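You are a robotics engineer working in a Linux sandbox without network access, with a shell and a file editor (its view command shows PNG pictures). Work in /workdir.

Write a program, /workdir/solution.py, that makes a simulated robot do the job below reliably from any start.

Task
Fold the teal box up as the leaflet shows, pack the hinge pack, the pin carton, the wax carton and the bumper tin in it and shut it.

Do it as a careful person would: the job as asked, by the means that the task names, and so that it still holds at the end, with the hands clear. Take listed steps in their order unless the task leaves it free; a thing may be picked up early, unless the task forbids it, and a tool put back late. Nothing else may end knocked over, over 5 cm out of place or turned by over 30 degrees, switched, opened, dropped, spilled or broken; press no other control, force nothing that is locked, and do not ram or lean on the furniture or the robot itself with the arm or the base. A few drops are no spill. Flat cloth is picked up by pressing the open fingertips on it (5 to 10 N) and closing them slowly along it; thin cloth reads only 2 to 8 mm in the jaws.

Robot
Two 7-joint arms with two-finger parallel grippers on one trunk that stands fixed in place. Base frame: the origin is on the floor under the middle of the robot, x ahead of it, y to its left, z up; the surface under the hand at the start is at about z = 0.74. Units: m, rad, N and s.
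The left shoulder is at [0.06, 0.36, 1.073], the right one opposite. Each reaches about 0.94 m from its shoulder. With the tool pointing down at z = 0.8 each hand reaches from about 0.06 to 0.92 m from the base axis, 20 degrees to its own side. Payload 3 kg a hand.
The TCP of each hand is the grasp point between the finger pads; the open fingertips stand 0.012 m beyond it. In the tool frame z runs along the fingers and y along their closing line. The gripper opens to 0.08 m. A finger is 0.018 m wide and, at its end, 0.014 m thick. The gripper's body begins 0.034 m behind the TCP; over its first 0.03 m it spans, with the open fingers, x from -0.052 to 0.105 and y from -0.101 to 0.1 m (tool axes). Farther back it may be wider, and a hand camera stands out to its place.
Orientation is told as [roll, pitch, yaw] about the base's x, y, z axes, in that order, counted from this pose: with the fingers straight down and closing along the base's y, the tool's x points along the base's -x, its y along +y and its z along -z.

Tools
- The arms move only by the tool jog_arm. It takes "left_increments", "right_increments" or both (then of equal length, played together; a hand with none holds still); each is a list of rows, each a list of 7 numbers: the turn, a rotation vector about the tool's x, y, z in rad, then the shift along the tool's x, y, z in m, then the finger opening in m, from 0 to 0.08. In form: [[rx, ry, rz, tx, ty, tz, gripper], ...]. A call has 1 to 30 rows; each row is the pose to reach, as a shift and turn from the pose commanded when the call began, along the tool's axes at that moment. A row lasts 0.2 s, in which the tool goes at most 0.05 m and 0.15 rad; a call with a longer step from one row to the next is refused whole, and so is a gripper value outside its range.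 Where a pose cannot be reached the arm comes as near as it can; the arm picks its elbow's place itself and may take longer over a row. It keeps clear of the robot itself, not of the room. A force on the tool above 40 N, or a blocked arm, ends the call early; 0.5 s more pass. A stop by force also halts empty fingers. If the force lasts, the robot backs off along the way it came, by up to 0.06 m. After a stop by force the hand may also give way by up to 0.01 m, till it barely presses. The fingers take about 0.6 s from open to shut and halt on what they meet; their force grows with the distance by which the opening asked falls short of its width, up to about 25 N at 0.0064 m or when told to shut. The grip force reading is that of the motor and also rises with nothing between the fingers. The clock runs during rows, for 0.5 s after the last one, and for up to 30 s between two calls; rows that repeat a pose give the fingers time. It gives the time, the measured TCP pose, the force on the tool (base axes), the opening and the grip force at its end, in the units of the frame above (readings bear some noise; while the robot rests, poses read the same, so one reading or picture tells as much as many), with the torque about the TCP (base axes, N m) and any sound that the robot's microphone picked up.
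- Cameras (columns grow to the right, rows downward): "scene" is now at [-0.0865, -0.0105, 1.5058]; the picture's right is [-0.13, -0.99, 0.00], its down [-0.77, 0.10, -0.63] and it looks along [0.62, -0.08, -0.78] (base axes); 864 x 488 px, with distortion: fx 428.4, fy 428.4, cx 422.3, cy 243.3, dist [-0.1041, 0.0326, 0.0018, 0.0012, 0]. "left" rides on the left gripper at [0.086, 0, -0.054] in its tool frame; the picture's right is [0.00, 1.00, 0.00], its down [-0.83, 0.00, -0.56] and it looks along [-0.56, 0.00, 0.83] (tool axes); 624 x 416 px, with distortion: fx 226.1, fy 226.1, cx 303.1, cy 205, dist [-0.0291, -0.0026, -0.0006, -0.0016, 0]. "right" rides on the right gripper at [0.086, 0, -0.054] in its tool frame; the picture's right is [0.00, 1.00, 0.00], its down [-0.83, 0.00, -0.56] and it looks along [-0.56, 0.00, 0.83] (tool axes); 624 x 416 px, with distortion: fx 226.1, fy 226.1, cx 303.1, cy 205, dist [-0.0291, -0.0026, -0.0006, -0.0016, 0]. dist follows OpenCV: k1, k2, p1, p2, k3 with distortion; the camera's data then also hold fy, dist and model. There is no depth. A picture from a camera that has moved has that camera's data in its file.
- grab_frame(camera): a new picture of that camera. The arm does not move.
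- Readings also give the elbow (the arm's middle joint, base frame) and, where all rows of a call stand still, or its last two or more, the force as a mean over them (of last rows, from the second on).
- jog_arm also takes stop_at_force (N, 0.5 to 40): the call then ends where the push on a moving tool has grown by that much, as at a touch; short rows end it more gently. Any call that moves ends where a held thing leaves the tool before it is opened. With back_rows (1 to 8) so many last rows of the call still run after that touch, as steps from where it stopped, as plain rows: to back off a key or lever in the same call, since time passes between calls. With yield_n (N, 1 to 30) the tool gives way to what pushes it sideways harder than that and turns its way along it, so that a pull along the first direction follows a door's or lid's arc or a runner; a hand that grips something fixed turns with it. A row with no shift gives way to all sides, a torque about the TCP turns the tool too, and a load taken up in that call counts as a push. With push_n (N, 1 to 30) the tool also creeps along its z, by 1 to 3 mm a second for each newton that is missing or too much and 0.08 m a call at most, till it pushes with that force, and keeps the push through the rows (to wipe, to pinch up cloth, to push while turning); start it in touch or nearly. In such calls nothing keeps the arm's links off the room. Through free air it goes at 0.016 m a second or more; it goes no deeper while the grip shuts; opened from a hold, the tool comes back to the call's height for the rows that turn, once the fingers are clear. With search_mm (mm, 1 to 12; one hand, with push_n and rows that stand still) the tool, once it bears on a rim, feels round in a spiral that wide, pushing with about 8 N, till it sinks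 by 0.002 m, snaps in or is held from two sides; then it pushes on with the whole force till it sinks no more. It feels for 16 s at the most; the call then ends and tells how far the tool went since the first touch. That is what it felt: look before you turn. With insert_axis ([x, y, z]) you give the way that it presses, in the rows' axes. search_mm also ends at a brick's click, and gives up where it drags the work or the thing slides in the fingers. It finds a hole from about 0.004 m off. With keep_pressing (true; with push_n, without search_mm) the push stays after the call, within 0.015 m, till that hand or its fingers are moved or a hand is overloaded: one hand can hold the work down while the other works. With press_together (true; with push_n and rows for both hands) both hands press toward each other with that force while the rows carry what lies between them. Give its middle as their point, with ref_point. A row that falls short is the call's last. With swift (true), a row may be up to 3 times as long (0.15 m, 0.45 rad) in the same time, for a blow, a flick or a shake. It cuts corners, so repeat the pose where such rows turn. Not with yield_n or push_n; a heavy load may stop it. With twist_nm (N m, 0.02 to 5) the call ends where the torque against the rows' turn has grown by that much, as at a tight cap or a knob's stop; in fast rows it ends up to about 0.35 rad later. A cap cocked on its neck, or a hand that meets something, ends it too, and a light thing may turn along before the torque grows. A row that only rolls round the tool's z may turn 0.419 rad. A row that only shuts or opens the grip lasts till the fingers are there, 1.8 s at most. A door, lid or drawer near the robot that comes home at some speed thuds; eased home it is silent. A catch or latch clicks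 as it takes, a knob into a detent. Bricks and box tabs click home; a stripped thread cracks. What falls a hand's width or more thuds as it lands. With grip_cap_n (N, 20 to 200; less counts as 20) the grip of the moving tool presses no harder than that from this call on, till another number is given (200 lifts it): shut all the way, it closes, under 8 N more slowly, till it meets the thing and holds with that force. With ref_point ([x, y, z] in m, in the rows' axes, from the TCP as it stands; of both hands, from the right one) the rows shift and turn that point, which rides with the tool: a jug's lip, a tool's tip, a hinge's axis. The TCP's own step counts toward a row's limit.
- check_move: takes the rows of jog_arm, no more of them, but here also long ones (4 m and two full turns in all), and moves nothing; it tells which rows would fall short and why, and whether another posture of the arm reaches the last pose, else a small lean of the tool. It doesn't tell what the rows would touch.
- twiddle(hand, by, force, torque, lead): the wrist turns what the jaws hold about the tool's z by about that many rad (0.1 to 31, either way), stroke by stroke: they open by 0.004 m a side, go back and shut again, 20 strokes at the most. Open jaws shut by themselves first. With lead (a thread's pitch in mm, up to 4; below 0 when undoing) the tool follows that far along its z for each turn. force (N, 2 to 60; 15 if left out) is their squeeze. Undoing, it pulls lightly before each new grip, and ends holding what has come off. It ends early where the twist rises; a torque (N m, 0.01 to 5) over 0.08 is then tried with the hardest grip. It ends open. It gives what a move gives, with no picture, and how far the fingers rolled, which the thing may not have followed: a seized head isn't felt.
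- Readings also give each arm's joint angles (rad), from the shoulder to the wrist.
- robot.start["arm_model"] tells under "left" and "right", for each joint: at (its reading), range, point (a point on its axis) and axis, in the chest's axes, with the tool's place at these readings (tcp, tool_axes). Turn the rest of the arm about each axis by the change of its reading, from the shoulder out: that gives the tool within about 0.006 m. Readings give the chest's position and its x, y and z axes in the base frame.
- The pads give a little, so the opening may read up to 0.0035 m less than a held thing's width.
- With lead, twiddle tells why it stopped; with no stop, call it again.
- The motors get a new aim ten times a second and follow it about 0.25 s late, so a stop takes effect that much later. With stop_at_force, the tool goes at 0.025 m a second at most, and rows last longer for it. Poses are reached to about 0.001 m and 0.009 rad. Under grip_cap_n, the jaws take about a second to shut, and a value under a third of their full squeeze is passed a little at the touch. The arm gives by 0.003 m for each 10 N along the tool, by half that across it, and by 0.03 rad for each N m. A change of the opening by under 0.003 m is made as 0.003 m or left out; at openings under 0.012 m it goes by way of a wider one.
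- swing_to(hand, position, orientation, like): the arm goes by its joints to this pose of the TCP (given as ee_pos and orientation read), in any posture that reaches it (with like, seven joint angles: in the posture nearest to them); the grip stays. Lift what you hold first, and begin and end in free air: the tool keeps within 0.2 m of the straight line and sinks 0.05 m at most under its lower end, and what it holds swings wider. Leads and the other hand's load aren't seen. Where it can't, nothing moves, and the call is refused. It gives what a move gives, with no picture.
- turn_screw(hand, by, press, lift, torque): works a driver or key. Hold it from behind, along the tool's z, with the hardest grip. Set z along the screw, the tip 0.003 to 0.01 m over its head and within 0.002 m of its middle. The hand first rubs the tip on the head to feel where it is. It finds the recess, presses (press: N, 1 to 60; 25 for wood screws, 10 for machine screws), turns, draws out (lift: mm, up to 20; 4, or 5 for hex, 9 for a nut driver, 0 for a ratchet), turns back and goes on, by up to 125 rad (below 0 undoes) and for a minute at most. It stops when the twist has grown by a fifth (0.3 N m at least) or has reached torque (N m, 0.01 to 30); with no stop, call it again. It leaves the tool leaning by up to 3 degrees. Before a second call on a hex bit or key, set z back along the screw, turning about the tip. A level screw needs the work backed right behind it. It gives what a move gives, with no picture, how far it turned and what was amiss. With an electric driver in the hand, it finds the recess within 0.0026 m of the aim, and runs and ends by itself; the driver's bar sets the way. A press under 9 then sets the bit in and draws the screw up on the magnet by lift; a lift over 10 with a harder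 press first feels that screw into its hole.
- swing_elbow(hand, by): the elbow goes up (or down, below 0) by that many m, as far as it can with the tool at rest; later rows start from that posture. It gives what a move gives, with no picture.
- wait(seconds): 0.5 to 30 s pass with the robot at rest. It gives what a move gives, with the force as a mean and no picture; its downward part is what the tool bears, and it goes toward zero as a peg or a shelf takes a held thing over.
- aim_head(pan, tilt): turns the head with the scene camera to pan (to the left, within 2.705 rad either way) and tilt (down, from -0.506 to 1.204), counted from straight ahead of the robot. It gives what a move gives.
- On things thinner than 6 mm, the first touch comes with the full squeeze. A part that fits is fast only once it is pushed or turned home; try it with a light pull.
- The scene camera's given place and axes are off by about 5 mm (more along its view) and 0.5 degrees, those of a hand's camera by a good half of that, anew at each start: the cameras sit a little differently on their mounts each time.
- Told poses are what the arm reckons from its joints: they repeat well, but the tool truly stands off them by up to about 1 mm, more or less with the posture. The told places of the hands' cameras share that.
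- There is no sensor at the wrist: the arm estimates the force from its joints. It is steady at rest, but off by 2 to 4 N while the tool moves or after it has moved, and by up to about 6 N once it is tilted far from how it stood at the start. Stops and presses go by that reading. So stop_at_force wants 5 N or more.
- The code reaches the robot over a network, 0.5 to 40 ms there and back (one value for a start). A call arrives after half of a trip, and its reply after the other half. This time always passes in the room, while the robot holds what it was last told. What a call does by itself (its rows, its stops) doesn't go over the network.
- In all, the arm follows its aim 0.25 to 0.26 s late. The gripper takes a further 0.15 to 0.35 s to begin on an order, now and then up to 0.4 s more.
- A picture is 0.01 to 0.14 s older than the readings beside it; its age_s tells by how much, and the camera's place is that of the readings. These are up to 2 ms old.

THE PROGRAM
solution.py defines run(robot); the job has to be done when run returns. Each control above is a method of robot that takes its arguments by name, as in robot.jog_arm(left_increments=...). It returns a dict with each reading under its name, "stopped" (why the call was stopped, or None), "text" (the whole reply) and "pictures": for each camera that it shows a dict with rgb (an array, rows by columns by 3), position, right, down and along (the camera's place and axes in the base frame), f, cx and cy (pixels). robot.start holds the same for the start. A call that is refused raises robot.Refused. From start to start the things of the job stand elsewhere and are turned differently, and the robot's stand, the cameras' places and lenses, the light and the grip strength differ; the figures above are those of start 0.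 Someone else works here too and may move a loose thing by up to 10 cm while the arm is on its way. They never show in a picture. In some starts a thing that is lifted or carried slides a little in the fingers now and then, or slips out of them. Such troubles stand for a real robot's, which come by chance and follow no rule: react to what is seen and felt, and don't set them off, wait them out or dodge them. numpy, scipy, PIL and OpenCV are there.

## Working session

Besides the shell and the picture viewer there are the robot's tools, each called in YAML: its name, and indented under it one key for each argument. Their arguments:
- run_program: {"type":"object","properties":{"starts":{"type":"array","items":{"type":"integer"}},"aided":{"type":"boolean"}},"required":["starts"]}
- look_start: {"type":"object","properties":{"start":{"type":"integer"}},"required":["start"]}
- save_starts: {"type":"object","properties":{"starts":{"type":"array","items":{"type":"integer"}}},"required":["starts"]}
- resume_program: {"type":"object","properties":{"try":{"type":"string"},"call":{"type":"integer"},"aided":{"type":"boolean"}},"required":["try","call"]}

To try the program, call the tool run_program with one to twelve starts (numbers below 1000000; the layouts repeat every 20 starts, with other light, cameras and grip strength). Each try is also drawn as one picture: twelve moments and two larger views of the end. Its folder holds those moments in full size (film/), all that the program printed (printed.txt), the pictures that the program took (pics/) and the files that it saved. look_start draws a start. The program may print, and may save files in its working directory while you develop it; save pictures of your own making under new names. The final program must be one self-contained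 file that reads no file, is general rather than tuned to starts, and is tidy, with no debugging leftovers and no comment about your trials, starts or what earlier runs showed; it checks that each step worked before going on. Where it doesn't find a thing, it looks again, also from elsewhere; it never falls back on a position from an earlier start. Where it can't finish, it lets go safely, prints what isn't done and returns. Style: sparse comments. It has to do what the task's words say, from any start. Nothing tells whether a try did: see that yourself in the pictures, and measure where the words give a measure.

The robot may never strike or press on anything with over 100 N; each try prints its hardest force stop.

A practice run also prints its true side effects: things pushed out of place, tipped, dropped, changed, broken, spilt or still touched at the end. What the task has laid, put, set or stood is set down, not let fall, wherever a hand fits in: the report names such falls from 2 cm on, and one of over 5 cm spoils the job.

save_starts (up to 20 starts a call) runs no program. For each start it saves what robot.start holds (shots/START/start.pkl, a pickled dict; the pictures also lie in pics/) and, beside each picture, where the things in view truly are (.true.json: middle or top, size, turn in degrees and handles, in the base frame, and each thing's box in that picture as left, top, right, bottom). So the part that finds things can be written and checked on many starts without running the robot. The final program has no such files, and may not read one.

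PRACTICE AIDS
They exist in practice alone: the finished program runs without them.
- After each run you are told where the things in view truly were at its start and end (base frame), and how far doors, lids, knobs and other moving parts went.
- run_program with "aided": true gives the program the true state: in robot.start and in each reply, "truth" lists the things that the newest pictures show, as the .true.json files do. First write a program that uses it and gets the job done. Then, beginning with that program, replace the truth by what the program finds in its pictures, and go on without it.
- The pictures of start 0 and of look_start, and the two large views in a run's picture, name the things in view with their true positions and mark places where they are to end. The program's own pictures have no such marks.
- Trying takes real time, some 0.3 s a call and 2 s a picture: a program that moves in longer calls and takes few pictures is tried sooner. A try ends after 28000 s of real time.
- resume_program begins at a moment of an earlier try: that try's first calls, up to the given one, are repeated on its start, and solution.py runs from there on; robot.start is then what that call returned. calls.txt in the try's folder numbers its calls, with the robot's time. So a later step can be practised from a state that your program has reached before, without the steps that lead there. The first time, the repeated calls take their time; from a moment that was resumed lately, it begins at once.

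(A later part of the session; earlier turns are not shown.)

```bash
cd /workdir; sed -n 1,360p dev/p/d_job.py
```

```text
# ---------------------------------------------------------------- the job

def both(name, angle, *more):
    return {(name, s, *more): angle for s in (-1, 1)}


def polar(angle):
    return vec(0, cos(angle), sin(angle))


TRAY = both('side', 89) | both('ear', 89.5, -1) | {'front': 89.5, 'top': 84, 'inner': 95.5}
OPEN = TRAY | both('ear', 86, 1) | both('wing', 88) | {'flap': 51, 'back': 36, 'lid': 9}
SHUT = TRAY | both('ear', 89, 1) | both('wing', 90) | {'flap': 88, 'back': 88.5, 'lid': 91.5}
LID_PLAY = {'back': 12, 'lid': 6, 'flap': 8}
CARD, DOUBLE_WALL = 0.003, 0.0094
GRIP_U, GRIP_Z = 0.03, 0.008


class Job:
    def __init__(self, robot):
        self.robot = robot
        self.arms = Arms(robot)
        self.fixes = {camera: np.zeros(6) for camera in MOUNT_PLAY}
        self.box = self.bench = self.held = None
        self.places = {}
        self.packed = set()
        self.calibrated = False

    def steps(self):
        return [('find the blank', self.survey, 4), ('fold the sides up', self.fold_sides, 5),
                ('fold the ears in', self.fold_ears, 4), ('roll the front wall in', self.roll_front, 4),
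                ('fold the wings, the flap and the back wall', self.fold_lid, 4),
                ('pack the things', self.pack, 12), ('shut the lid', self.shut, 4)]

    def at(self, point, lean, grip=None, side=0.0):
        return pose_at(self.box, point, lean, grip, side)

    def left(self, *poses, **options):
        return self.arms.move({'left': poses}, **options)

    def right(self, *poses, **options):
        return self.arms.move({'right': poses}, **options)

    def let_go(self):
        """Open both hands, draw them back along the fingers and park them."""
        self.arms.laden, self.held = False, None
        for hand in HANDS:
            if hand not in self.arms.parked:
                position, axes = self.arms.aim[hand]
                for path, hold in ((fingers(self.arms.width(hand) + 0.014), 3),
                                   ([(position - 0.07 * axes[:, 2], None, None)], 0)):
                    with suppress(Retry):
                        self.arms.move({hand: path}, step=0.02, hold=hold)
        for hand in HANDS:
            with suppress(Retry, self.robot.Refused):
                self.arms.park(hand)

    # ---- looking

    def look(self, camera):
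        return View(camera, self.robot.grab_frame(camera=camera)['pictures'][camera], self.fixes[camera])

    def locate(self, cameras=('scene',), fold=None, loose=None, views=None):
        """Measure the box on the table anew; the first camera must be the scene camera."""
        guess = self.box.folded(fold or {})
        views = views or [self.look(camera) for camera in cameras]
        box = fit_box(views, guess, loose)
        if box.found < 0.5:
            rough = search_box(views[0], guess.fold)
            box = max(box, fit_box(views, rough or guess, loose), key=lambda b: b.found)
        if box.found < 0.33:
            raise Retry('the box is not seen as it should be')
        moved = length(box.origin - self.box.origin)
        self.box = box
        return moved

    def spot_things(self, view):
        for thing in THINGS:
            if thing not in self.packed:
                place, score = thing.find(view, lambda p: self.bench.holds(p) if self.bench else 0.2 < p[0] < 0.95)
                known = self.places.get(thing)
                if score > 0.65 or score > 0.25 and (known is None or length(place[:2] - known[:2]) > 0.04):
                    self.places[thing] = place

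    def search_things(self):
        self.arms.park(*HANDS)
        self.spot_things(self.look('scene'))
        for hand, across, yaw in (('right', 0.2, 0), ('left', 0.45, 0), ('right', 0.1, 90), ('left', 0.4, -150)):
            if all(thing in self.places for thing in THINGS):
                return
            self.arms.swing(hand, vec(0.58, self.bench.right + across, 1.07), yaw)
            self.spot_things(self.look(hand))
            self.arms.park(hand)
        lost = [thing.name for thing in THINGS if thing not in self.places]
        if lost:
            raise Retry('not found: ' + ', '.join(lost))

    def survey(self):
        self.arms.park(*HANDS)
        for pan in (-0.2, -0.55, 0.15):
            self.arms.note(self.robot.aim_head(pan=pan, tilt=0.9))
            view = self.look('scene')
            rough = search_box(view, {})
            self.box = rough and fit_box([view], rough)
            if self.box and self.box.found > 0.55:
                break
        else:
            raise Retry('the blank is not seen')
        earlier = [View(camera, self.robot.start['pictures'][camera]) for camera in HANDS]
        self.box = fit_box([view] + earlier, self.box, fixes=self.fixes)
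        self.spot_things(view)
        self.bench = Bench(view, self.box, self.places)
        self.places = {thing: place for thing, place in self.places.items() if self.bench.holds(place)}

    def calibrate(self):
        """Learn how the cameras sit by viewing the flat blank with each hand at two yaws."""
        views = [self.look('scene')]
        for hand, shots in (('left', ((0, (-0.0, 0.12)), (-90, (0, 0.16)))), ('right', ((90, (0, -0.03)), (0, (0.0, 0.02))))):
            for k, (yaw, spot) in enumerate(shots):
                pose = self.at((*spot, 0.2), rz(yaw))
                self.arms.move({hand: [pose]}) if k else self.arms.hover(hand, pose, yaw)
                views.append(self.look(hand))
            self.arms.park(hand)
        fixes = dict(self.fixes)
        box = fit_box(views, self.box, fixes=fixes)
        if min(fit_box([view], box, shift=1e-5, reaches=(3,)).found for view in views) < 0.6:
            raise Retry('the views of the blank disagree')
        self.box, self.fixes, self.calibrated = box, fixes, True

    # ---- carrying things

    def obstacles(self, box, but=None):
        heights = np.maximum(self.bench.heights, box_heights(box))
        for thing, place in self.places.items():
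            if thing is not but:
                heights = np.maximum(heights, paint(blank_map(), thing.corners(place), thing.size[2] + CARD))
        return widen(heights, 1), widen(heights, 3)

    def grasps(self, thing, place, obstacles, hands=HANDS):
        """Ways to hold the thing at this place as (cost, hand, yaw, opening), best first; clear ones cost under 3."""
        ways = []
        for hand in (hand for hand in hands if reaches(hand, place)):
            for yaw in range(0, 360, 15) if thing.round else (place[2], place[2] + 180):
                yaw = wrist_yaw(hand, place, yaw)
                for spare in () if yaw is None else (0.022, 0.011):
                    opening = thing.size[1] + spare
                    tight, wide = (room(h, hand_points(opening), place, GRIP_Z, yaw) for h in obstacles)
                    cost = (0 if wide > 0 else 1.5 if tight > 0 else 3 - 100 * tight) + 0.7 * (spare < 0.02)
                    cost += 0.3 * (hand == 'left') + abs(yaw - (90 if hand == 'right' else -90)) / 1000
                    ways.append((cost, hand, yaw, opening))
        return sorted(ways)

    def packing_grasps(self, thing, place, tray):
        hands = [hand for hand in HANDS if reaches(hand, tray.world((*thing.slot, 0)))]
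        return self.grasps(thing, place, self.obstacles(tray, thing), hands)

    def take(self, thing, hand, yaw, opening):
        place = self.places[thing]
        for height in (0.2, 0.07):
            pose = upright(place, height, yaw, opening)
            self.arms.hover(hand, pose, yaw) if height > 0.1 else self.arms.move({hand: [pose]})
            seen, score = thing.find(self.look(hand), lambda p: length(p[:2] - place[:2]) < 0.16)
            if score < 0.5:
                del self.places[thing]
                raise Retry(f'the {thing.name} is not where it was')
            turned = 0 if thing.round else wrap(2 * (seen[2] - yaw)) / 2
            moved = length(seen[:2] - place[:2])
            self.places[thing] = place = seen
            if moved > 0.02 or abs(turned) > 20:
                raise Retry(f'the {thing.name} lies otherwise than planned for')
            yaw += turned
        self.arms.move({hand: [upright(place, 0.07, yaw), upright(place, 0.032, yaw)]}, step=0.02)
        if not self.arms.move({hand: [upright(place, GRIP_Z, yaw)]}, step=0.005, stop_at_force=8):
            raise Retry(f'a finger met something beside the {thing.name}')
        self.arms.clamp(hand, thing.size[1] - 0.001, 0.004, cap=20)
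        self.arms.laden = True
        return yaw

    def carry(self, thing, hand, yaw, goal, goal_yaw):
        """Take the held thing to above the goal, as low as the things on the way allow."""
        start = self.places.pop(thing)[:2]
        heights = self.obstacles(self.box)[1]
        load = thing.shape * (1, 1, 0) - GRIP_Z * UP
        points = np.vstack([hand_points(thing.size[1]), load, load / 2])
        beside = vec(min(start[0], self.box.origin[0] + 0.23), goal[1])
        for height, via in product((0.045, 0.075, 0.1, 0.15, 0.22), ((start + goal[:2]) / 2, beside)):
            route = [(start + t * (via - start), yaw + t * (goal_yaw - yaw)) for t in np.linspace(0, 1, 12)]
            route += [(via + t * (goal[:2] - via), goal_yaw) for t in np.linspace(0, 1, 8)[1:]]
            if reaches(hand, via) and all(room(heights, points, p, height, a) > 0.01 for p, a in route):
                break
        else:
            route = [(start + t * (goal[:2] - start), yaw + t * (goal_yaw - yaw)) for t in np.linspace(0, 1, 12)]
        self.arms.move({hand: [upright(start, 0.025, yaw)]}, step=0.01)
        self.arms.move({hand: [upright(p, height, a) for p, a in route]}, step=0.03)
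        self.arms.check_grip(hand, thing.size[1] - 0.001, 0.004)
        return height

    def put(self, thing, hand, goal, yaw, height, floor):
        self.arms.move({hand: [upright(goal, height, yaw), upright(goal, GRIP_Z + 0.03, yaw)]}, step=0.02)
        self.arms.move({hand: [upright(goal, GRIP_Z + floor, yaw)]}, step=0.004, stop_at_force=6)
        self.arms.laden = False
        self.arms.move({hand: fingers(thing.size[1] + 0.006)}, hold=3)
        self.arms.move({hand: [upright(goal, 0.06, yaw)]}, step=0.02)
        self.arms.move({hand: [upright(goal, 0.2, yaw, 0.08)]})
        self.places[thing] = vec(*goal[:2], yaw)

    def put_aside(self, thing, busy, tray):
        """Move a thing to the nearest free spot from which it can be packed later."""
        place = self.places[thing]
        now, later = self.obstacles(self.box, thing), self.obstacles(tray, thing)
        packers = [hand for hand in HANDS if reaches(hand, tray.world((*thing.slot, 0)))]
        taken = ~self.bench.free | busy
        for other, there in self.places.items():
            if other is not thing:
                taken |= grow(paint(blank_map(), other.corners(there), 1), 8)
        spots = GRID[::4, ::4][~grow(taken, thing.size[0] / 2 / CELL + 1)[::4, ::4]]
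        spots = spots[np.argsort(np.linalg.norm(spots - place[:2], axis=1))]
        ways = self.grasps(thing, place, now)
        for limit, (_, hand, yaw, opening) in product((1, 3), ways[:1] + [w for w in ways if w[1] != ways[0][1]][:1]):
            for spot, spot_yaw in product(spots, (0,) if thing.round else (90, 0)):
                goal = vec(*spot, spot_yaw)
                if not reaches(hand, goal) or not any(reaches(h, goal) for h in packers):
                    continue
                lay = [way for way in self.grasps(thing, goal, now, [hand]) if way[0] < limit]
                if lay and any(way[0] < limit for way in self.grasps(thing, goal, later, packers)):
                    yaw = self.take(thing, hand, yaw, opening)
                    goal_yaw = min((way[2] for way in lay), key=lambda a: abs(a - yaw))
                    self.put(thing, hand, goal, goal_yaw, self.carry(thing, hand, yaw, goal, goal_yaw), 0)
                    return
        raise Retry(f'there is no place to put the {thing.name} aside')

    def clear_space(self):
        """Move the things off the blank, out of its way and out of the hands' working room."""
        for _ in range(10):
            self.search_things()
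            goal, busy = self.bench.fold_place, blank_map()
            paint(busy, [goal.world((u, v, 0)) for u in (-0.16, 0.16) for v in (-0.2, 0.5)], 1)
            for t in np.linspace(0, 1.2, 13):
                origin = self.box.origin + t * (goal.origin - self.box.origin)
                for outline in Box(origin, rz(self.box.yaw * (1 - t)), self.box.fold).outlines():
                    paint(busy, outline, 1)
            busy = grow(busy, 3)
            in_way = [thing for thing, place in self.places.items()
                      if busy[paint(blank_map(), thing.corners(place), 1) > 0].any()]
            if not in_way:
                return
            thing = min(in_way, key=lambda t: self.grasps(t, self.places[t], self.obstacles(self.box, t))[:1] or [(99,)])
            try:
                self.put_aside(thing, grow(busy, 2), self.bench.tray_place.folded(OPEN))
            except Retry as trouble:
                print('Clearing the table:', trouble)
                self.let_go()
            self.arms.park(*HANDS)
            self.locate()
        raise Retry('things are still in the way')

    # ---- folding

    def slide_blank(self):
        """Draw the blank with the fingertips till it lies square, its front strip over the table's edge."""
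        goal = self.bench.fold_place
        for _ in range(10):
            self.arms.park(*HANDS)
            self.locate(loose=both('side', 10) if any(self.box.fold.values()) else None)
            self.clear_space()
            box = self.box
            shift, spin = goal.origin - box.origin, wrap(goal.yaw - box.yaw)
            if abs(shift[0]) < 0.025 and -0.008 < shift[1] < 0.015 and abs(spin) < 5:
                return
            share = min(1.2, 50 / max(abs(spin), 1))
            path = [Box(box.origin + t * shift, rz(box.yaw + t * spin)) for t in np.linspace(0, share, 7)]
            firm = [v for v in np.arange(-0.06, 0.23, 0.02)
                    if all(self.bench.holds(b.world((u, v, 0)), 0.015) for b in path for u in (-0.05, 0.05))]
            if not firm:
                raise GiveUp('the blank lies too far over the edge to be drawn')
            ends = sorted((firm[-1], firm[0]), key=lambda v: -box.world((0, v, 0))[1])
            spots = dict(zip(HANDS, ends)) if abs(spin) > 4 and firm[-1] - firm[0] > 0.19 else {'left': ends[0]}
            square = rz(np.clip(box.yaw, -45, 45) - box.yaw)

            def poses(boxes, z):
                return {hand: [pose_at(b, (0, v, z), square @ ACROSS[hand], 0.08) for b in boxes] for hand, v in spots.items()}

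            for hand, (pose,) in poses([box], 0.2).items():
                self.arms.hover(hand, pose, -90 if hand == 'left' else 90)
            self.arms.move(poses([box], 0.012))
            self.arms.move(poses([box], HALF), step=0.003)
            self.arms.move(poses(path, HALF), step=0.008)
            self.arms.move(poses(path[-1:], 0.03), step=0.015)
            self.box = path[5].folded(box.fold)
        raise Retry('the blank does not follow the fingers')

    def hold_at(self, box, lift=0.0):
        """Pose of the right hand that puts the card it holds at box."""
        tip, lean = self.held
        return pose_at(box, tip + lift * UP, lean)

    def check_hold(self, box, point, loose):
        """See whether the card has slid in the right hand, and allow for it."""
        seen = fit_box([self.look('scene'), self.look('left')], box, loose, aloft=True)
        if seen.found < 0.25:
            raise Retry('the card is not seen in the hand')
        slid = (box.local(seen.world(point)) - point) * (1, 1, 0)
        turned = box.axes.T @ seen.axes
        back = rz(-np.arctan2(turned[1, 0] - turned[0, 1], turned[0, 0] + turned[1, 1]) / D)
        tip, lean = self.held
        if length(slid) > 0.003:
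            self.held = (point + back @ (tip - point - slid), back @ lean)

    def fold_aloft(self, name, v, anchor, tilts, top, sag, bite, first, hold):
        """The right hand holds the card in the air and tilts it, the left hand folds one panel to top degrees."""
        panel, place = PANELS[name], self.bench.tray_place
        outward = np.cross(UP, panel.axis)
        hinge = panel.hinge + (0, v, 0)
        grip = ACROSS['left'] if outward[0] else STRAIGHT
        start = self.box.fold[name] + first

        def tilted(tilt):
            axes = place.axes @ turn(panel.axis, tilt)
            return Box(place.world(anchor) - axes @ (hinge - sag * UP), axes, self.box.fold)

        def pinch(angle, opening=None, depth=bite):
            point = anchor + depth * turn(panel.axis, angle) @ outward
            return pose_at(place, point, turn(panel.axis, angle - 90) @ grip, opening)

        tilt = max(tilts[1], tilts[0] - self.box.fold[name])
        self.right(self.hold_at(tilted(0)), self.hold_at(tilted(tilt)), step=0.03)
        self.left(pinch(tilt + start, 0.08, 0.09))
        self.check_hold(Box(tilted(tilt).world(-(sag + HALF) * UP), tilted(tilt).axes, self.box.fold), hinge,
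                        {'front': 8, 'top': 4, 'inner': 8, 'back': 4, 'lid': 4} if self.box.fold['front'] < 45
                        else {'back': 4, 'lid': 4})
        self.arms.move({'left': [pinch(tilt + start)], 'right': [self.hold_at(tilted(tilt))]}, step=0.02)
        self.arms.clamp('left', CARD, 0.0017)
        both_ways = np.linspace((tilt, start), (tilts[1], top), 13)[1:]
        self.arms.move({'left': [pinch(a + b) for a, b in both_ways],
                        'right': [self.hold_at(tilted(a)) for a, _ in both_ways]})
        self.arms.wait(hold)
        rest = tilts[1] + 0.59 * top
        self.left(*[pinch(a) for a in np.linspace(tilts[1] + top, rest, 6)], pinch(rest, 0.06), hold=3)
        self.left(pinch(rest, depth=0.09))
        self.box.fold[name] = 0.56 * top

    def fold_sides(self):
        self.slide_blank()
        if not self.calibrated:
            self.calibrate()
        tip, away = vec(0, -0.15, HALF), vec(0, -0.08, 0)
        self.arms.hover('right', self.at(tip + away + 0.2 * UP, rx(45), 0.05), 0)
        self.right(self.at(tip + away + 0.1 * UP, LEVEL), self.at(tip + away, LEVEL))
        if self.locate(('scene', 'right')) > 0.01:
            raise Retry('the blank has moved')
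        self.right(self.at(tip + away, LEVEL), self.at(tip, LEVEL), step=0.02)
        self.arms.clamp('right', CARD, 0.0017)
        self.held = (tip, rx(11) @ LEVEL)
        self.right(self.hold_at(self.box, 0.03), self.hold_at(self.box, 0.2), step=0.02)
        self.arms.hover('left', pose_at(self.bench.tray_place, (0, 0.2, 0.36), ACROSS['left']), -90)
        for s, u in ((-1, -0.05), (1, 0.02)):
            if self.box.fold['side', s] < 50:
                self.fold_aloft(('side', s), 0.04, vec(u, 0.08, 0.25), (55, 10), 120, 0.0065, 0.02, 5, 8)
```

```bash
cd /workdir; sed -n 361,700p dev/p/d_job.py; cat dev/t.py; cat dev/sheet.py
```

```text
            self.arms.check_grip('right', CARD, 0.0017)
        self.left(pose_at(self.bench.tray_place, (0, 0.3, 0.36), ACROSS['left']))
        self.box = self.bench.fold_place.folded(self.box.fold)
        tip, lean = self.held
        self.right(self.hold_at(self.box, 0.15), self.hold_at(self.box, 0.03),
                   self.at(tip, lean @ rx(-11)), step=0.02)
        self.right(*fingers(0.05), hold=3)
        self.held = None
        self.right(self.at(tip + away, LEVEL), self.at(tip + away + 0.15 * UP, LEVEL),
                   self.at((0, -0.15, 0.28), rx(30)))
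        self.arms.park('left')
        self.overlook(both('side', 12))
        if min(self.box.fold['side', s] for s in (-1, 1)) < 45:
            raise Retry('a side has not stayed up')

    def overlook(self, loose, fold=None, v=-0.02):
        """Measure the box with the scene camera and from above."""
        self.arms.hover('right', self.at((0, v, 0.2), ACROSS['right'], 0.08), 90)
        self.locate(('scene', 'right'), fold, loose)

    def press(self, v):
        self.arms.hover('left', self.at((0, v, 0.2), ACROSS['left'], 0.08), -90) if 'left' in self.arms.parked else None
        self.left(self.at((0, v, 0.08), ACROSS['left'], 0.08), self.at((0, v, 0.012), ACROSS['left']))
        self.left(self.at((0, v, -0.002), ACROSS['left']), step=0.003)

    def unpress(self):
        position = self.arms.aim['left'][0]
        self.left((position + 0.012 * UP, None, None), step=0.004)
        self.left((position + 0.08 * UP, None, None))

    def crease_side(self, s, top):
        radius = 0.034

        def finger(out, z):
            return self.at((s * (SIDE_U + out + FINGER), 0.03, z), ACROSS['right'], 0)

        def behind(a):
            return finger(radius * cos(a) + HALF * sin(a), HALF + radius * sin(a) - HALF * cos(a))

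        out = WALL * cos(self.box.fold['side', s]) + 0.012
        self.right(finger(out, 0.1), finger(out, 0.024))
        self.right(finger(0.005, radius - 0.002), *map(behind, (95, 110, 125)), step=0.015)
        self.right(behind(135), behind(top), step=0.005)
        self.arms.wait(8)
        self.right(*map(behind, (125, 110, 95)), finger(out, radius), finger(out, 0.1), step=0.015)
        self.box.fold['side', s] = 80

    def fold_ear(self, s, e, top, radius, z):
        start = self.box.fold['ear', s, e]
        yaw = 90 if s * e < 0 or top < 140 else -90

        def pinch(a, height=z, opening=None, out=0.0):
            point = vec(s * (SIDE_U + out - radius * sin(a)), e * (EAR_V + radius * cos(a)), height)
            return self.at(point, rz(yaw + s * e * a), opening)

        out = z * cos(self.box.fold['side', s])
        self.right((None, None, 0.04), self.at((s * 0.05, e * 0.06, 0.1), rz(0 if yaw < 0 else 90)),
                   pinch(start, 0.085, out=out), pinch(start, out=out))
        self.right(pinch(start))
        self.arms.clamp('right', CARD, 0.0017)
        self.right(*map(pinch, np.linspace(start, top, 21)), hold=1)
        self.arms.wait(8)
        rest = 0.77 * top - 20
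        self.right(*map(pinch, np.linspace(top, rest, 8)), pinch(rest, opening=0.02), hold=2)
        self.right(pinch(rest, 0.085), self.at((s * 0.05, e * 0.06, 0.1), rz(90)))
        self.box.fold['ear', s, e] = rest - 4

    def fold_ears(self):
        """Crease the sides till they stay nearly upright, then turn the four ears in."""
        loose = both('side', 8) | both('ear', 10, -1) | both('ear', 10, 1)
        if 'right' in self.arms.parked:
            self.overlook(loose)
        for attempt in range(4):
            sides = [s for s in (-1, 1) if self.box.fold['side', s] < 76]
            front, back = ([s for s in (-1, 1) if self.box.fold['ear', s, e] < least] for e, least in ((-1, 73), (1, 82)))
            if not sides + front + back:
                return
            if attempt == 3:
                raise Retry('the sides or ears spring back too far')
            if sides + front:
                self.press(0.19)
                for s in sides:
                    self.crease_side(s, 143 + 4 * attempt)
                for s in front:
                    self.fold_ear(s, -1, 135 + 4 * attempt, 0.04, 0.024)
                self.unpress()
            if back:
                self.press(0.318)
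                for s in back:
                    self.fold_ear(s, 1, 150 + 3 * attempt, 0.046, 0.032)
                self.unpress()
            self.arms.park('left')
            self.overlook(loose)

    def roll_front(self):
        """Push the front wall up, roll its strip over the ears and press the tabs into the base."""
        if 'right' in self.arms.parked:
            self.overlook({'front': 20, 'top': 20, 'inner': 20})
        gap = 0.04

        def under(wall, roll, lean):
            point = vec(GRIP_U, -BASE_V, HALF) + WALL * polar(180 - wall) + 0.036 * polar(180 - wall - roll)
            return self.at(point + HALF * polar(270 - wall - roll), rx(lean), gap, gap / 2 + FINGER)

        def over(v, z, lean):
            return self.at((GRIP_U, v, z), rx(lean), gap, gap / 2)

        position, axes, _ = under(-8, 0, 90)
        away = self.box.axes @ (0, -0.06, 0)
        self.arms.hover('right', (position + away + 0.25 * UP, rx(-45) @ axes, gap), 0)
        self.right((position + away + 0.15 * UP, axes, gap))
        lean = rx(-20) @ ACROSS['left']
        self.arms.hover('left', self.at((0.05, 0.12, 0.2), ACROSS['left'], 0.04), -90)
        self.left(self.at((0.1, 0.07, 0.09), lean), self.at((0.1, 0.05, 0.018), lean), self.at((SIDE_U, 0.05, 0.018), lean))
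        self.arms.clamp('left', CARD, 0.0017)
        self.left(self.at((SIDE_U, 0.05, 0.014), lean), step=0.002)

        self.right((position + away, axes, gap), (position, axes, gap))
        self.right(*[under(a, 0, np.interp(a, (20, 90), (90, 45))) for a in np.linspace(0, 90, 13)], step=0.015)
        self.right(*[under(90, b, 45 - b / 4) for b in (25, 45, 60)], step=0.005, hold=1)
        # Small strokes let the strip slide down the finger instead of sticking to it.
        for v, z in ((-0.06, 0.06), (-0.057, 0.056), (-0.056, 0.052), (-0.056, 0.048), (-0.056, 0.044)):
            self.right(over(v - 0.008, z + 0.003, 30), over(v, z + 0.002, 30),
                       over(v - 0.008, z + 0.001, 30), over(v, z, 30), step=0.004)
        self.right(over(-0.056, 0.042, 30), step=0.004)
        self.left(*fingers(0.04), hold=2)
        self.left(self.at((SIDE_U, 0.07, 0.095), lean), self.at((0.05, 0.3, 0.25), ACROSS['left']))
        self.right(over(-0.054, 0.038, 20), over(-0.052, 0.033, 10), over(-0.051, 0.028, 0), step=0.004, hold=1)
        self.right(*[over(-0.0485, z, 0) for z in (0.022, 0.016, 0.012)], step=0.003, hold=1)
        for opening in (0.032, 0.026, 0.02, 0.014):
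            self.right(self.at((GRIP_U, -0.0885 + opening / 2, 0.012), STRAIGHT, opening), step=0.003, hold=2)
        self.right(self.at((GRIP_U, -0.083, 0.012), STRAIGHT, 0), hold=3)
        self.arms.check_grip('right', DOUBLE_WALL, 0.002)
        self.arms.clicks = 0
        for z in (0.002, 0.0, -0.002):
            self.right(*fingers(0.0125), hold=3)
            self.right(self.at((GRIP_U, -0.083, z), STRAIGHT), step=0.002, hold=1)
            self.arms.clamp('right', DOUBLE_WALL, 0.002)
            if self.arms.clicks >= 2:
                break
        self.right(*fingers(0.0125), hold=3)
        self.right(self.at((GRIP_U, -0.083, 0.008), STRAIGHT, 0.03), hold=2)
        self.right(self.at((GRIP_U, -0.083, 0.1), STRAIGHT))
        self.arms.park('left')
        self.overlook({'front': 10}, TRAY)
        if self.box.fold['front'] < 84 or self.box.found < 0.5:
            raise Retry('the front wall has not latched')
        self.box = self.box.folded(TRAY)

    def crease_wing(self, s, end):
        """One fingertip pins the lid, the other draws the wing over as the jaws close."""
        def jaws(opening, z=-0.001, lean=None):
            tilt = ry(-s * (lean or np.interp(opening, (0.05, 0.08), (24, 15))))
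            point = vec(s * (WING_U - 0.0615), 0.22, z) + tilt @ (s * (FINGER + opening / 2), 0, 0)
            return self.at(point, tilt @ ACROSS['left'], opening)

        self.left(jaws(0.08, 0.09), jaws(0.08, 0.012))
        self.left(jaws(0.08), step=0.003)
        self.left(*map(jaws, np.linspace(0.076, end, 15)), hold=2)
        self.arms.wait(8)
        self.left(*[jaws(opening, lean=24) for opening in np.linspace(end, 0.064, 12)], hold=1)
        self.left(jaws(0.064, 0.012, 24), jaws(0.064, 0.09, 24))

    def fold_lid(self):
        """Holding the front wall: fold the wings and the flap, then tip the tray to raise the back wall."""
        if 'right' in self.arms.parked:
            self.overlook(both('wing', 20) | LID_PLAY)
        tip = vec(GRIP_U, -0.083, 0.006)
        self.right(self.at(tip + 0.2 * UP, STRAIGHT, 0.03), self.at(tip + 0.06 * UP, STRAIGHT))
        self.right(self.at(tip + 0.01 * UP, STRAIGHT), step=0.015)
        self.right(self.at(tip - 0.002 * UP, STRAIGHT), step=0.003)
        self.arms.clamp('right', DOUBLE_WALL, 0.002)
        self.held = (tip, STRAIGHT)
        self.arms.hover('left', pose_at(self.bench.tray_place, (0, 0.3, 0.36), ACROSS['left'], 0.08), -90)
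        self.right(self.hold_at(self.box, 0.03), self.hold_at(self.box, 0.2), step=0.02)
        for name, v, anchor, tilts, top, sag, hold in ((('wing', -1), 0.23, (-0.05, 0.23, 0.25), (40, 0), 120, 0.008, 2),
                                                       (('wing', 1), 0.23, (0.02, 0.23, 0.25), (55, 10), 120, 0.008, 2),
                                                       ('flap', 0, (0, 0.24, 0.33), (40, 0), 96, 0.012, 0.5)):
            if self.box.fold[name] < 42:
                self.fold_aloft(name, v, vec(*anchor), tilts, top, sag, 0.022, 0, hold)
            self.arms.check_grip('right', DOUBLE_WALL, 0.002)
        self.box = self.bench.tray_place.folded(self.box.fold)
        self.left(self.at((0, 0.33, 0.42), STRAIGHT))
        self.right(self.hold_at(self.box, 0.15), self.hold_at(self.box, 0.02), step=0.02)
        self.right(self.hold_at(self.box), step=0.004)

        end = {-1: 0.02, 1: 0.02}
        for attempt in range(5):
            self.left(self.at((0, 0.24, 0.14), ACROSS['left'], 0.08))
            self.locate(('scene', 'left'), loose=both('wing', 10) | {'flap': 10})
            wide = [s for s in (-1, 1) if self.box.fold['wing', s] < 87]
            if not wide or attempt == 4:
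                break
            for s in wide:
                self.crease_wing(s, end[s])
                self.box.fold['wing', s] = 88
                end[s] -= 0.003
        self.arms.park('left')

        def tipped(angle):
            pivot = vec(0, BASE_V, HALF)
            origin = self.box.world(pivot - rx(-angle) @ pivot + min(0.001, angle / 1e4) * UP)
            return self.hold_at(Box(origin, self.box.axes @ rx(-angle)))

        self.right(*map(tipped, np.linspace(0, 93, 20)))
        self.arms.wait(8)
        self.right(*map(tipped, np.linspace(93, 0, 20)))
        self.right(*fingers(0.03), hold=3)
        self.right(self.hold_at(self.box, 0.1))
        self.held = None
        self.overlook(LID_PLAY | both('wing', 3), {'back': 36, 'lid': 9})
        if self.box.fold['back'] + self.box.fold['lid'] < 34 or min(self.box.fold['wing', s] for s in (-1, 1)) < 84:
            raise Retry('the lid or a wing has not stayed up')

    # ---- packing and shutting

    def in_tray(self, thing, place):
        corners = self.box.local(thing.corners(place))
        return abs(corners[:, 0]).max() < 0.09 and -0.075 < corners[:, 1].min() and corners[:, 1].max() < 0.084

    def check_tray(self, view):
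        self.packed = set()
        for thing in THINGS:
            place, score = thing.find(view, lambda p: abs(self.box.local(p)[:2]).max() < 0.1, TABLE + CARD)
            if score > 0.5:
                self.places[thing] = place
                if self.in_tray(thing, place):
                    self.packed.add(thing)
            elif thing in self.places and self.in_tray(thing, self.places[thing]):
                del self.places[thing]

    def pack(self):
        for _ in range(10):
            if len(self.packed) == len(THINGS):
                return
            self.search_things()
            self.locate(loose=LID_PLAY)
            todo = [thing for thing in THINGS if thing not in self.packed]
            ways = {thing: self.packing_grasps(thing, self.places[thing], self.box) or [(99,)] for thing in todo}
            thing = min(todo, key=lambda t: ways[t][0])
            if ways[thing][0][0] > 3:
                self.put_aside(thing, grow(box_heights(self.box) > 0, 15), self.box)
                continue
            _, hand, yaw, opening = ways[thing][0]
            yaw = self.take(thing, hand, yaw, opening)
            slot = vec(*thing.slot, 0)
            goal_yaw = self.box.yaw + (90 if hand == 'right' else -90)
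            height = self.carry(thing, hand, yaw, self.box.world(slot), goal_yaw)
            views = [self.look('scene'), self.look(hand)]
            here = self.arms.pose(hand)[0]
            held, score = thing.find(views[1], lambda p: length(p[:2] - here[:2]) < 0.06, TABLE + height - GRIP_Z)
            slid = 0 if score < 0.6 else np.clip((held[:2] - here[:2]) @ self.box.axes[:2, 1], -0.015, 0.015)
            with suppress(Retry):
                self.locate(loose=LID_PLAY, views=views)
            goal_yaw = self.box.yaw + (90 if hand == 'right' else -90)
            self.put(thing, hand, self.box.world(slot - (0, slid * (abs(slid) > 0.004), 0)), goal_yaw, height, CARD)
            self.check_tray(self.look(hand))
        raise Retry('the things are not all in the box')

    def shut(self):
        """The left hand brings the lid over while the right one tucks the flap in behind the front wall."""
        self.arms.park('left')
        self.overlook(LID_PLAY)
        start, back = self.box.fold['back'] + self.box.fold['lid'], self.box.fold['back']
        self.arms.park('right')

        def on_lid(angle, along):
            return vec(0, BASE_V, HALF) + WALL * polar(min(90, back + 0.87 * (angle - start))) + along * polar(angle)

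        def push(angle, gap=0.0):
            marks = (120, 130, 140, 150, 156)
            along, lean = (np.interp(angle, marks, m) for m in ((0.15, 0.135, 0.115, 0.095, 0.078), (50, 42, 33, 24, 20)))
            return self.at(on_lid(angle, along) + (HALF + gap) * polar(angle - 90), rx(-lean), 0.08, -0.04 - FINGER)

        def saddle(angle, lean=None, gap=0.004):
            # One finger lies on the lid, the other stands behind the back wall.
            lean = lean or 36 - 0.85 * (angle - 156)
            v = BASE_V + HALF + gap - 0.08 * cos(lean)
            z = WALL + HALF + (HALF + (BASE_V - v) * sin(180 - angle)) / cos(180 - angle)
            return self.at((0, v, z), rx(-lean), 0.08, -0.04)

        def tuck(angle, bend, along, gap=0.0):
            point = on_lid(angle, LID) + along * polar(angle + bend) + (HALF + gap) * polar(angle + bend - 90)
            return self.at(point, rx(35), 0.03, 0.015 + FINGER)

        first = min(start, 150)
        position, axes, _ = push(first, 0.025)
        self.arms.hover('left', (position + 0.14 * UP, axes, 0.08), 0)
        self.left((position, axes, None), push(first))
        self.left(*map(push, np.linspace(first, max(first, 120), 20)), step=0.015)
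        self.left(*[push(a) for a in (130, 140, 150, 156) if a > first], step=0.008)
        self.left(saddle(156, 28, 0.008), saddle(156), step=0.008)

        flap = min(self.box.fold['flap'], 80)
        position, axes, opening = tuck(156, flap, 0.028, 0.03)
        self.arms.hover('right', (position + self.box.axes @ (0, -0.08, 0.05), axes, opening), 0)
        self.right((position, axes, None), tuck(156, flap, 0.028), step=0.02)
        self.right(*[tuck(156, bend, 0.028) for bend in np.linspace(flap, 104, 5)], step=0.004, hold=1)
        for angle, along in ((160, 0.027), (164, 0.024), (167, 0.019), (170, 0.013)):
            self.arms.move({'left': [saddle(angle)], 'right': [tuck(angle, 102, along)]}, step=0.004)
        position = self.arms.aim['right'][0]
        self.right((position + self.box.axes @ (0, -0.01, 0.002), None, None), step=0.003)
        self.right((position + self.box.axes @ (0, -0.1, 0.06), None, None))
        self.left(*map(saddle, (174, 178, 181)), step=0.003)
        self.arms.wait(8)
        position = self.arms.aim['left'][0]
        self.left((position + self.box.axes @ (0, 0.005, 0.01), None, None), step=0.003)
        self.left((position + self.box.axes @ (0, 0.05, 0.1), None, None))
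        self.arms.park('left')
        self.overlook({'lid': 15, 'back': 2}, SHUT, v=-0.08)
        self.arms.park('right')
        if self.box.fold['back'] + self.box.fold['lid'] < 176:
            raise Retry('the lid has not stayed shut')

    def perform(self, steps):
        for index, (name, step, attempts) in enumerate(steps):
            for _ in range(attempts):
                try:
                    step()
                    break
                except (Retry, GiveUp, self.robot.Refused) as trouble:
                    print(f'Trouble in the step "{name}": {trouble}')
                    self.let_go()
                    if isinstance(trouble, GiveUp):
                        attempts = 0
                        break
            else:
                attempts = 0
            if not attempts:
                print('Not done:', '; '.join(name for name, _, _ in steps[index:]))
                return
        print('The box is folded, packed and shut.')


def run(robot):
    job = Job(robot)
    job.perform(job.steps())
import sys,json,pickle,time,glob
import numpy as np
src=''.join(open(f).read() for f in sorted(glob.glob('/workdir/dev/p/*.py')))
exec(compile(src,'prog','exec'))
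from PIL import Image
np.set_printoptions(precision=4,suppress=True,linewidth=200)
def pic(path):
    c=json.load(open(path.replace('.png','.json')))
    c['rgb']=np.array(Image.open(path).convert('RGB')); return c
def vw(path,fix=np.zeros(6)):
    return View(path.split('_')[-1][:-4],pic(path),fix)
def things(k):
    T={}
    for cam in ('left','right','scene'):
        for t in json.load(open(f'/workdir/shots/{k}/pics/000_{cam}.true.json'))['things']: T.setdefault(t['name'],t)
    return T
def draw(view,box,s=2,reach=4,crop=True):
    im=cv2.resize(np.asarray(view.picture['rgb']),None,fx=s,fy=s,interpolation=cv2.INTER_CUBIC)
    im=(255*(im/255.)**0.7).astype(np.uint8)
    fr=box.frames()
    allp=np.vstack([PANELS[n].points@R.T+t for n,(R,t) in fr.items()])
    px=view.project(allp); px=px[view.shows(px)]
    for p in px: cv2.circle(im,tuple(np.round((p+0.5)*s-0.5).astype(int).tolist()),0,(255,255,255),-1)
    P,o,m,g,n=card_edges(view,fr,reach)
    for p,e in zip(view.project(P),m): cv2.circle(im,tuple(np.round((p+0.5)*s-0.5).astype(int).tolist()),1,(0,255,0) if abs(e)<0.7 else (255,0,0) if e>0 else (0,0,255),-1)
    if crop and len(px):
        a=np.maximum(0,(px.min(0)-15)*s).astype(int); b=((px.max(0)+15)*s).astype(int); im=im[a[1]:b[1],a[0]:b[0]]
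    return im
def tile(ims,cols=3,W=1872,out='/tmp/s.png'):
    w=W//cols; h=w*2//3
    S=np.zeros((h*((len(ims)+cols-1)//cols),w*cols,3),np.uint8)
    for i,im in enumerate(ims):
        k=min(w/im.shape[1],h/im.shape[0]); r=cv2.resize(im,(int(im.shape[1]*k),int(im.shape[0]*k)),interpolation=cv2.INTER_AREA if k<1 else cv2.INTER_CUBIC)
        S[i//cols*h:i//cols*h+r.shape[0],i%cols*w:i%cols*w+r.shape[1]]=r
    Image.fromarray(S).save(out)
import sys,glob,os
from PIL import Image, ImageDraw
run=sys.argv[1]
run=sorted(glob.glob(f'/workdir/runs/{run}*'))[0]
sel=sys.argv[2] if len(sys.argv)>2 else ''
cols=int(sys.argv[3]) if len(sys.argv)>3 else 3
fs=sorted(glob.glob(run+'/pics/*.png'))
fs=[f for f in fs if not os.path.basename(f).startswith('000')]
if sel and sel!='all':
    if ':' in sel:
        a,b=sel.split(':'); fs=fs[int(a) if a else None:int(b) if b else None]
    else:
        fs=[f for f in fs if any(k in os.path.basename(f) for k in sel.split(','))]
w=min(1872//cols,936); h=w*2//3
W=Image.new('RGB',(w*cols,h*((len(fs)+cols-1)//cols)))
for i,f in enumerate(fs):
    im=Image.open(f).convert('RGB')
    if 'scene' in f: im=im.crop((222,110,642,390))
    else: im=im.rotate(180)
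    im=im.resize((w,h),Image.LANCZOS).point(lambda x:int(255*(x/255)**0.7))
    ImageDraw.Draw(im).text((4,4),os.path.basename(f),fill=(255,0,0))
    W.paste(im,((i%cols)*w,(i//cols)*h))
W.save('/tmp/s.png'); print(len(fs))
```

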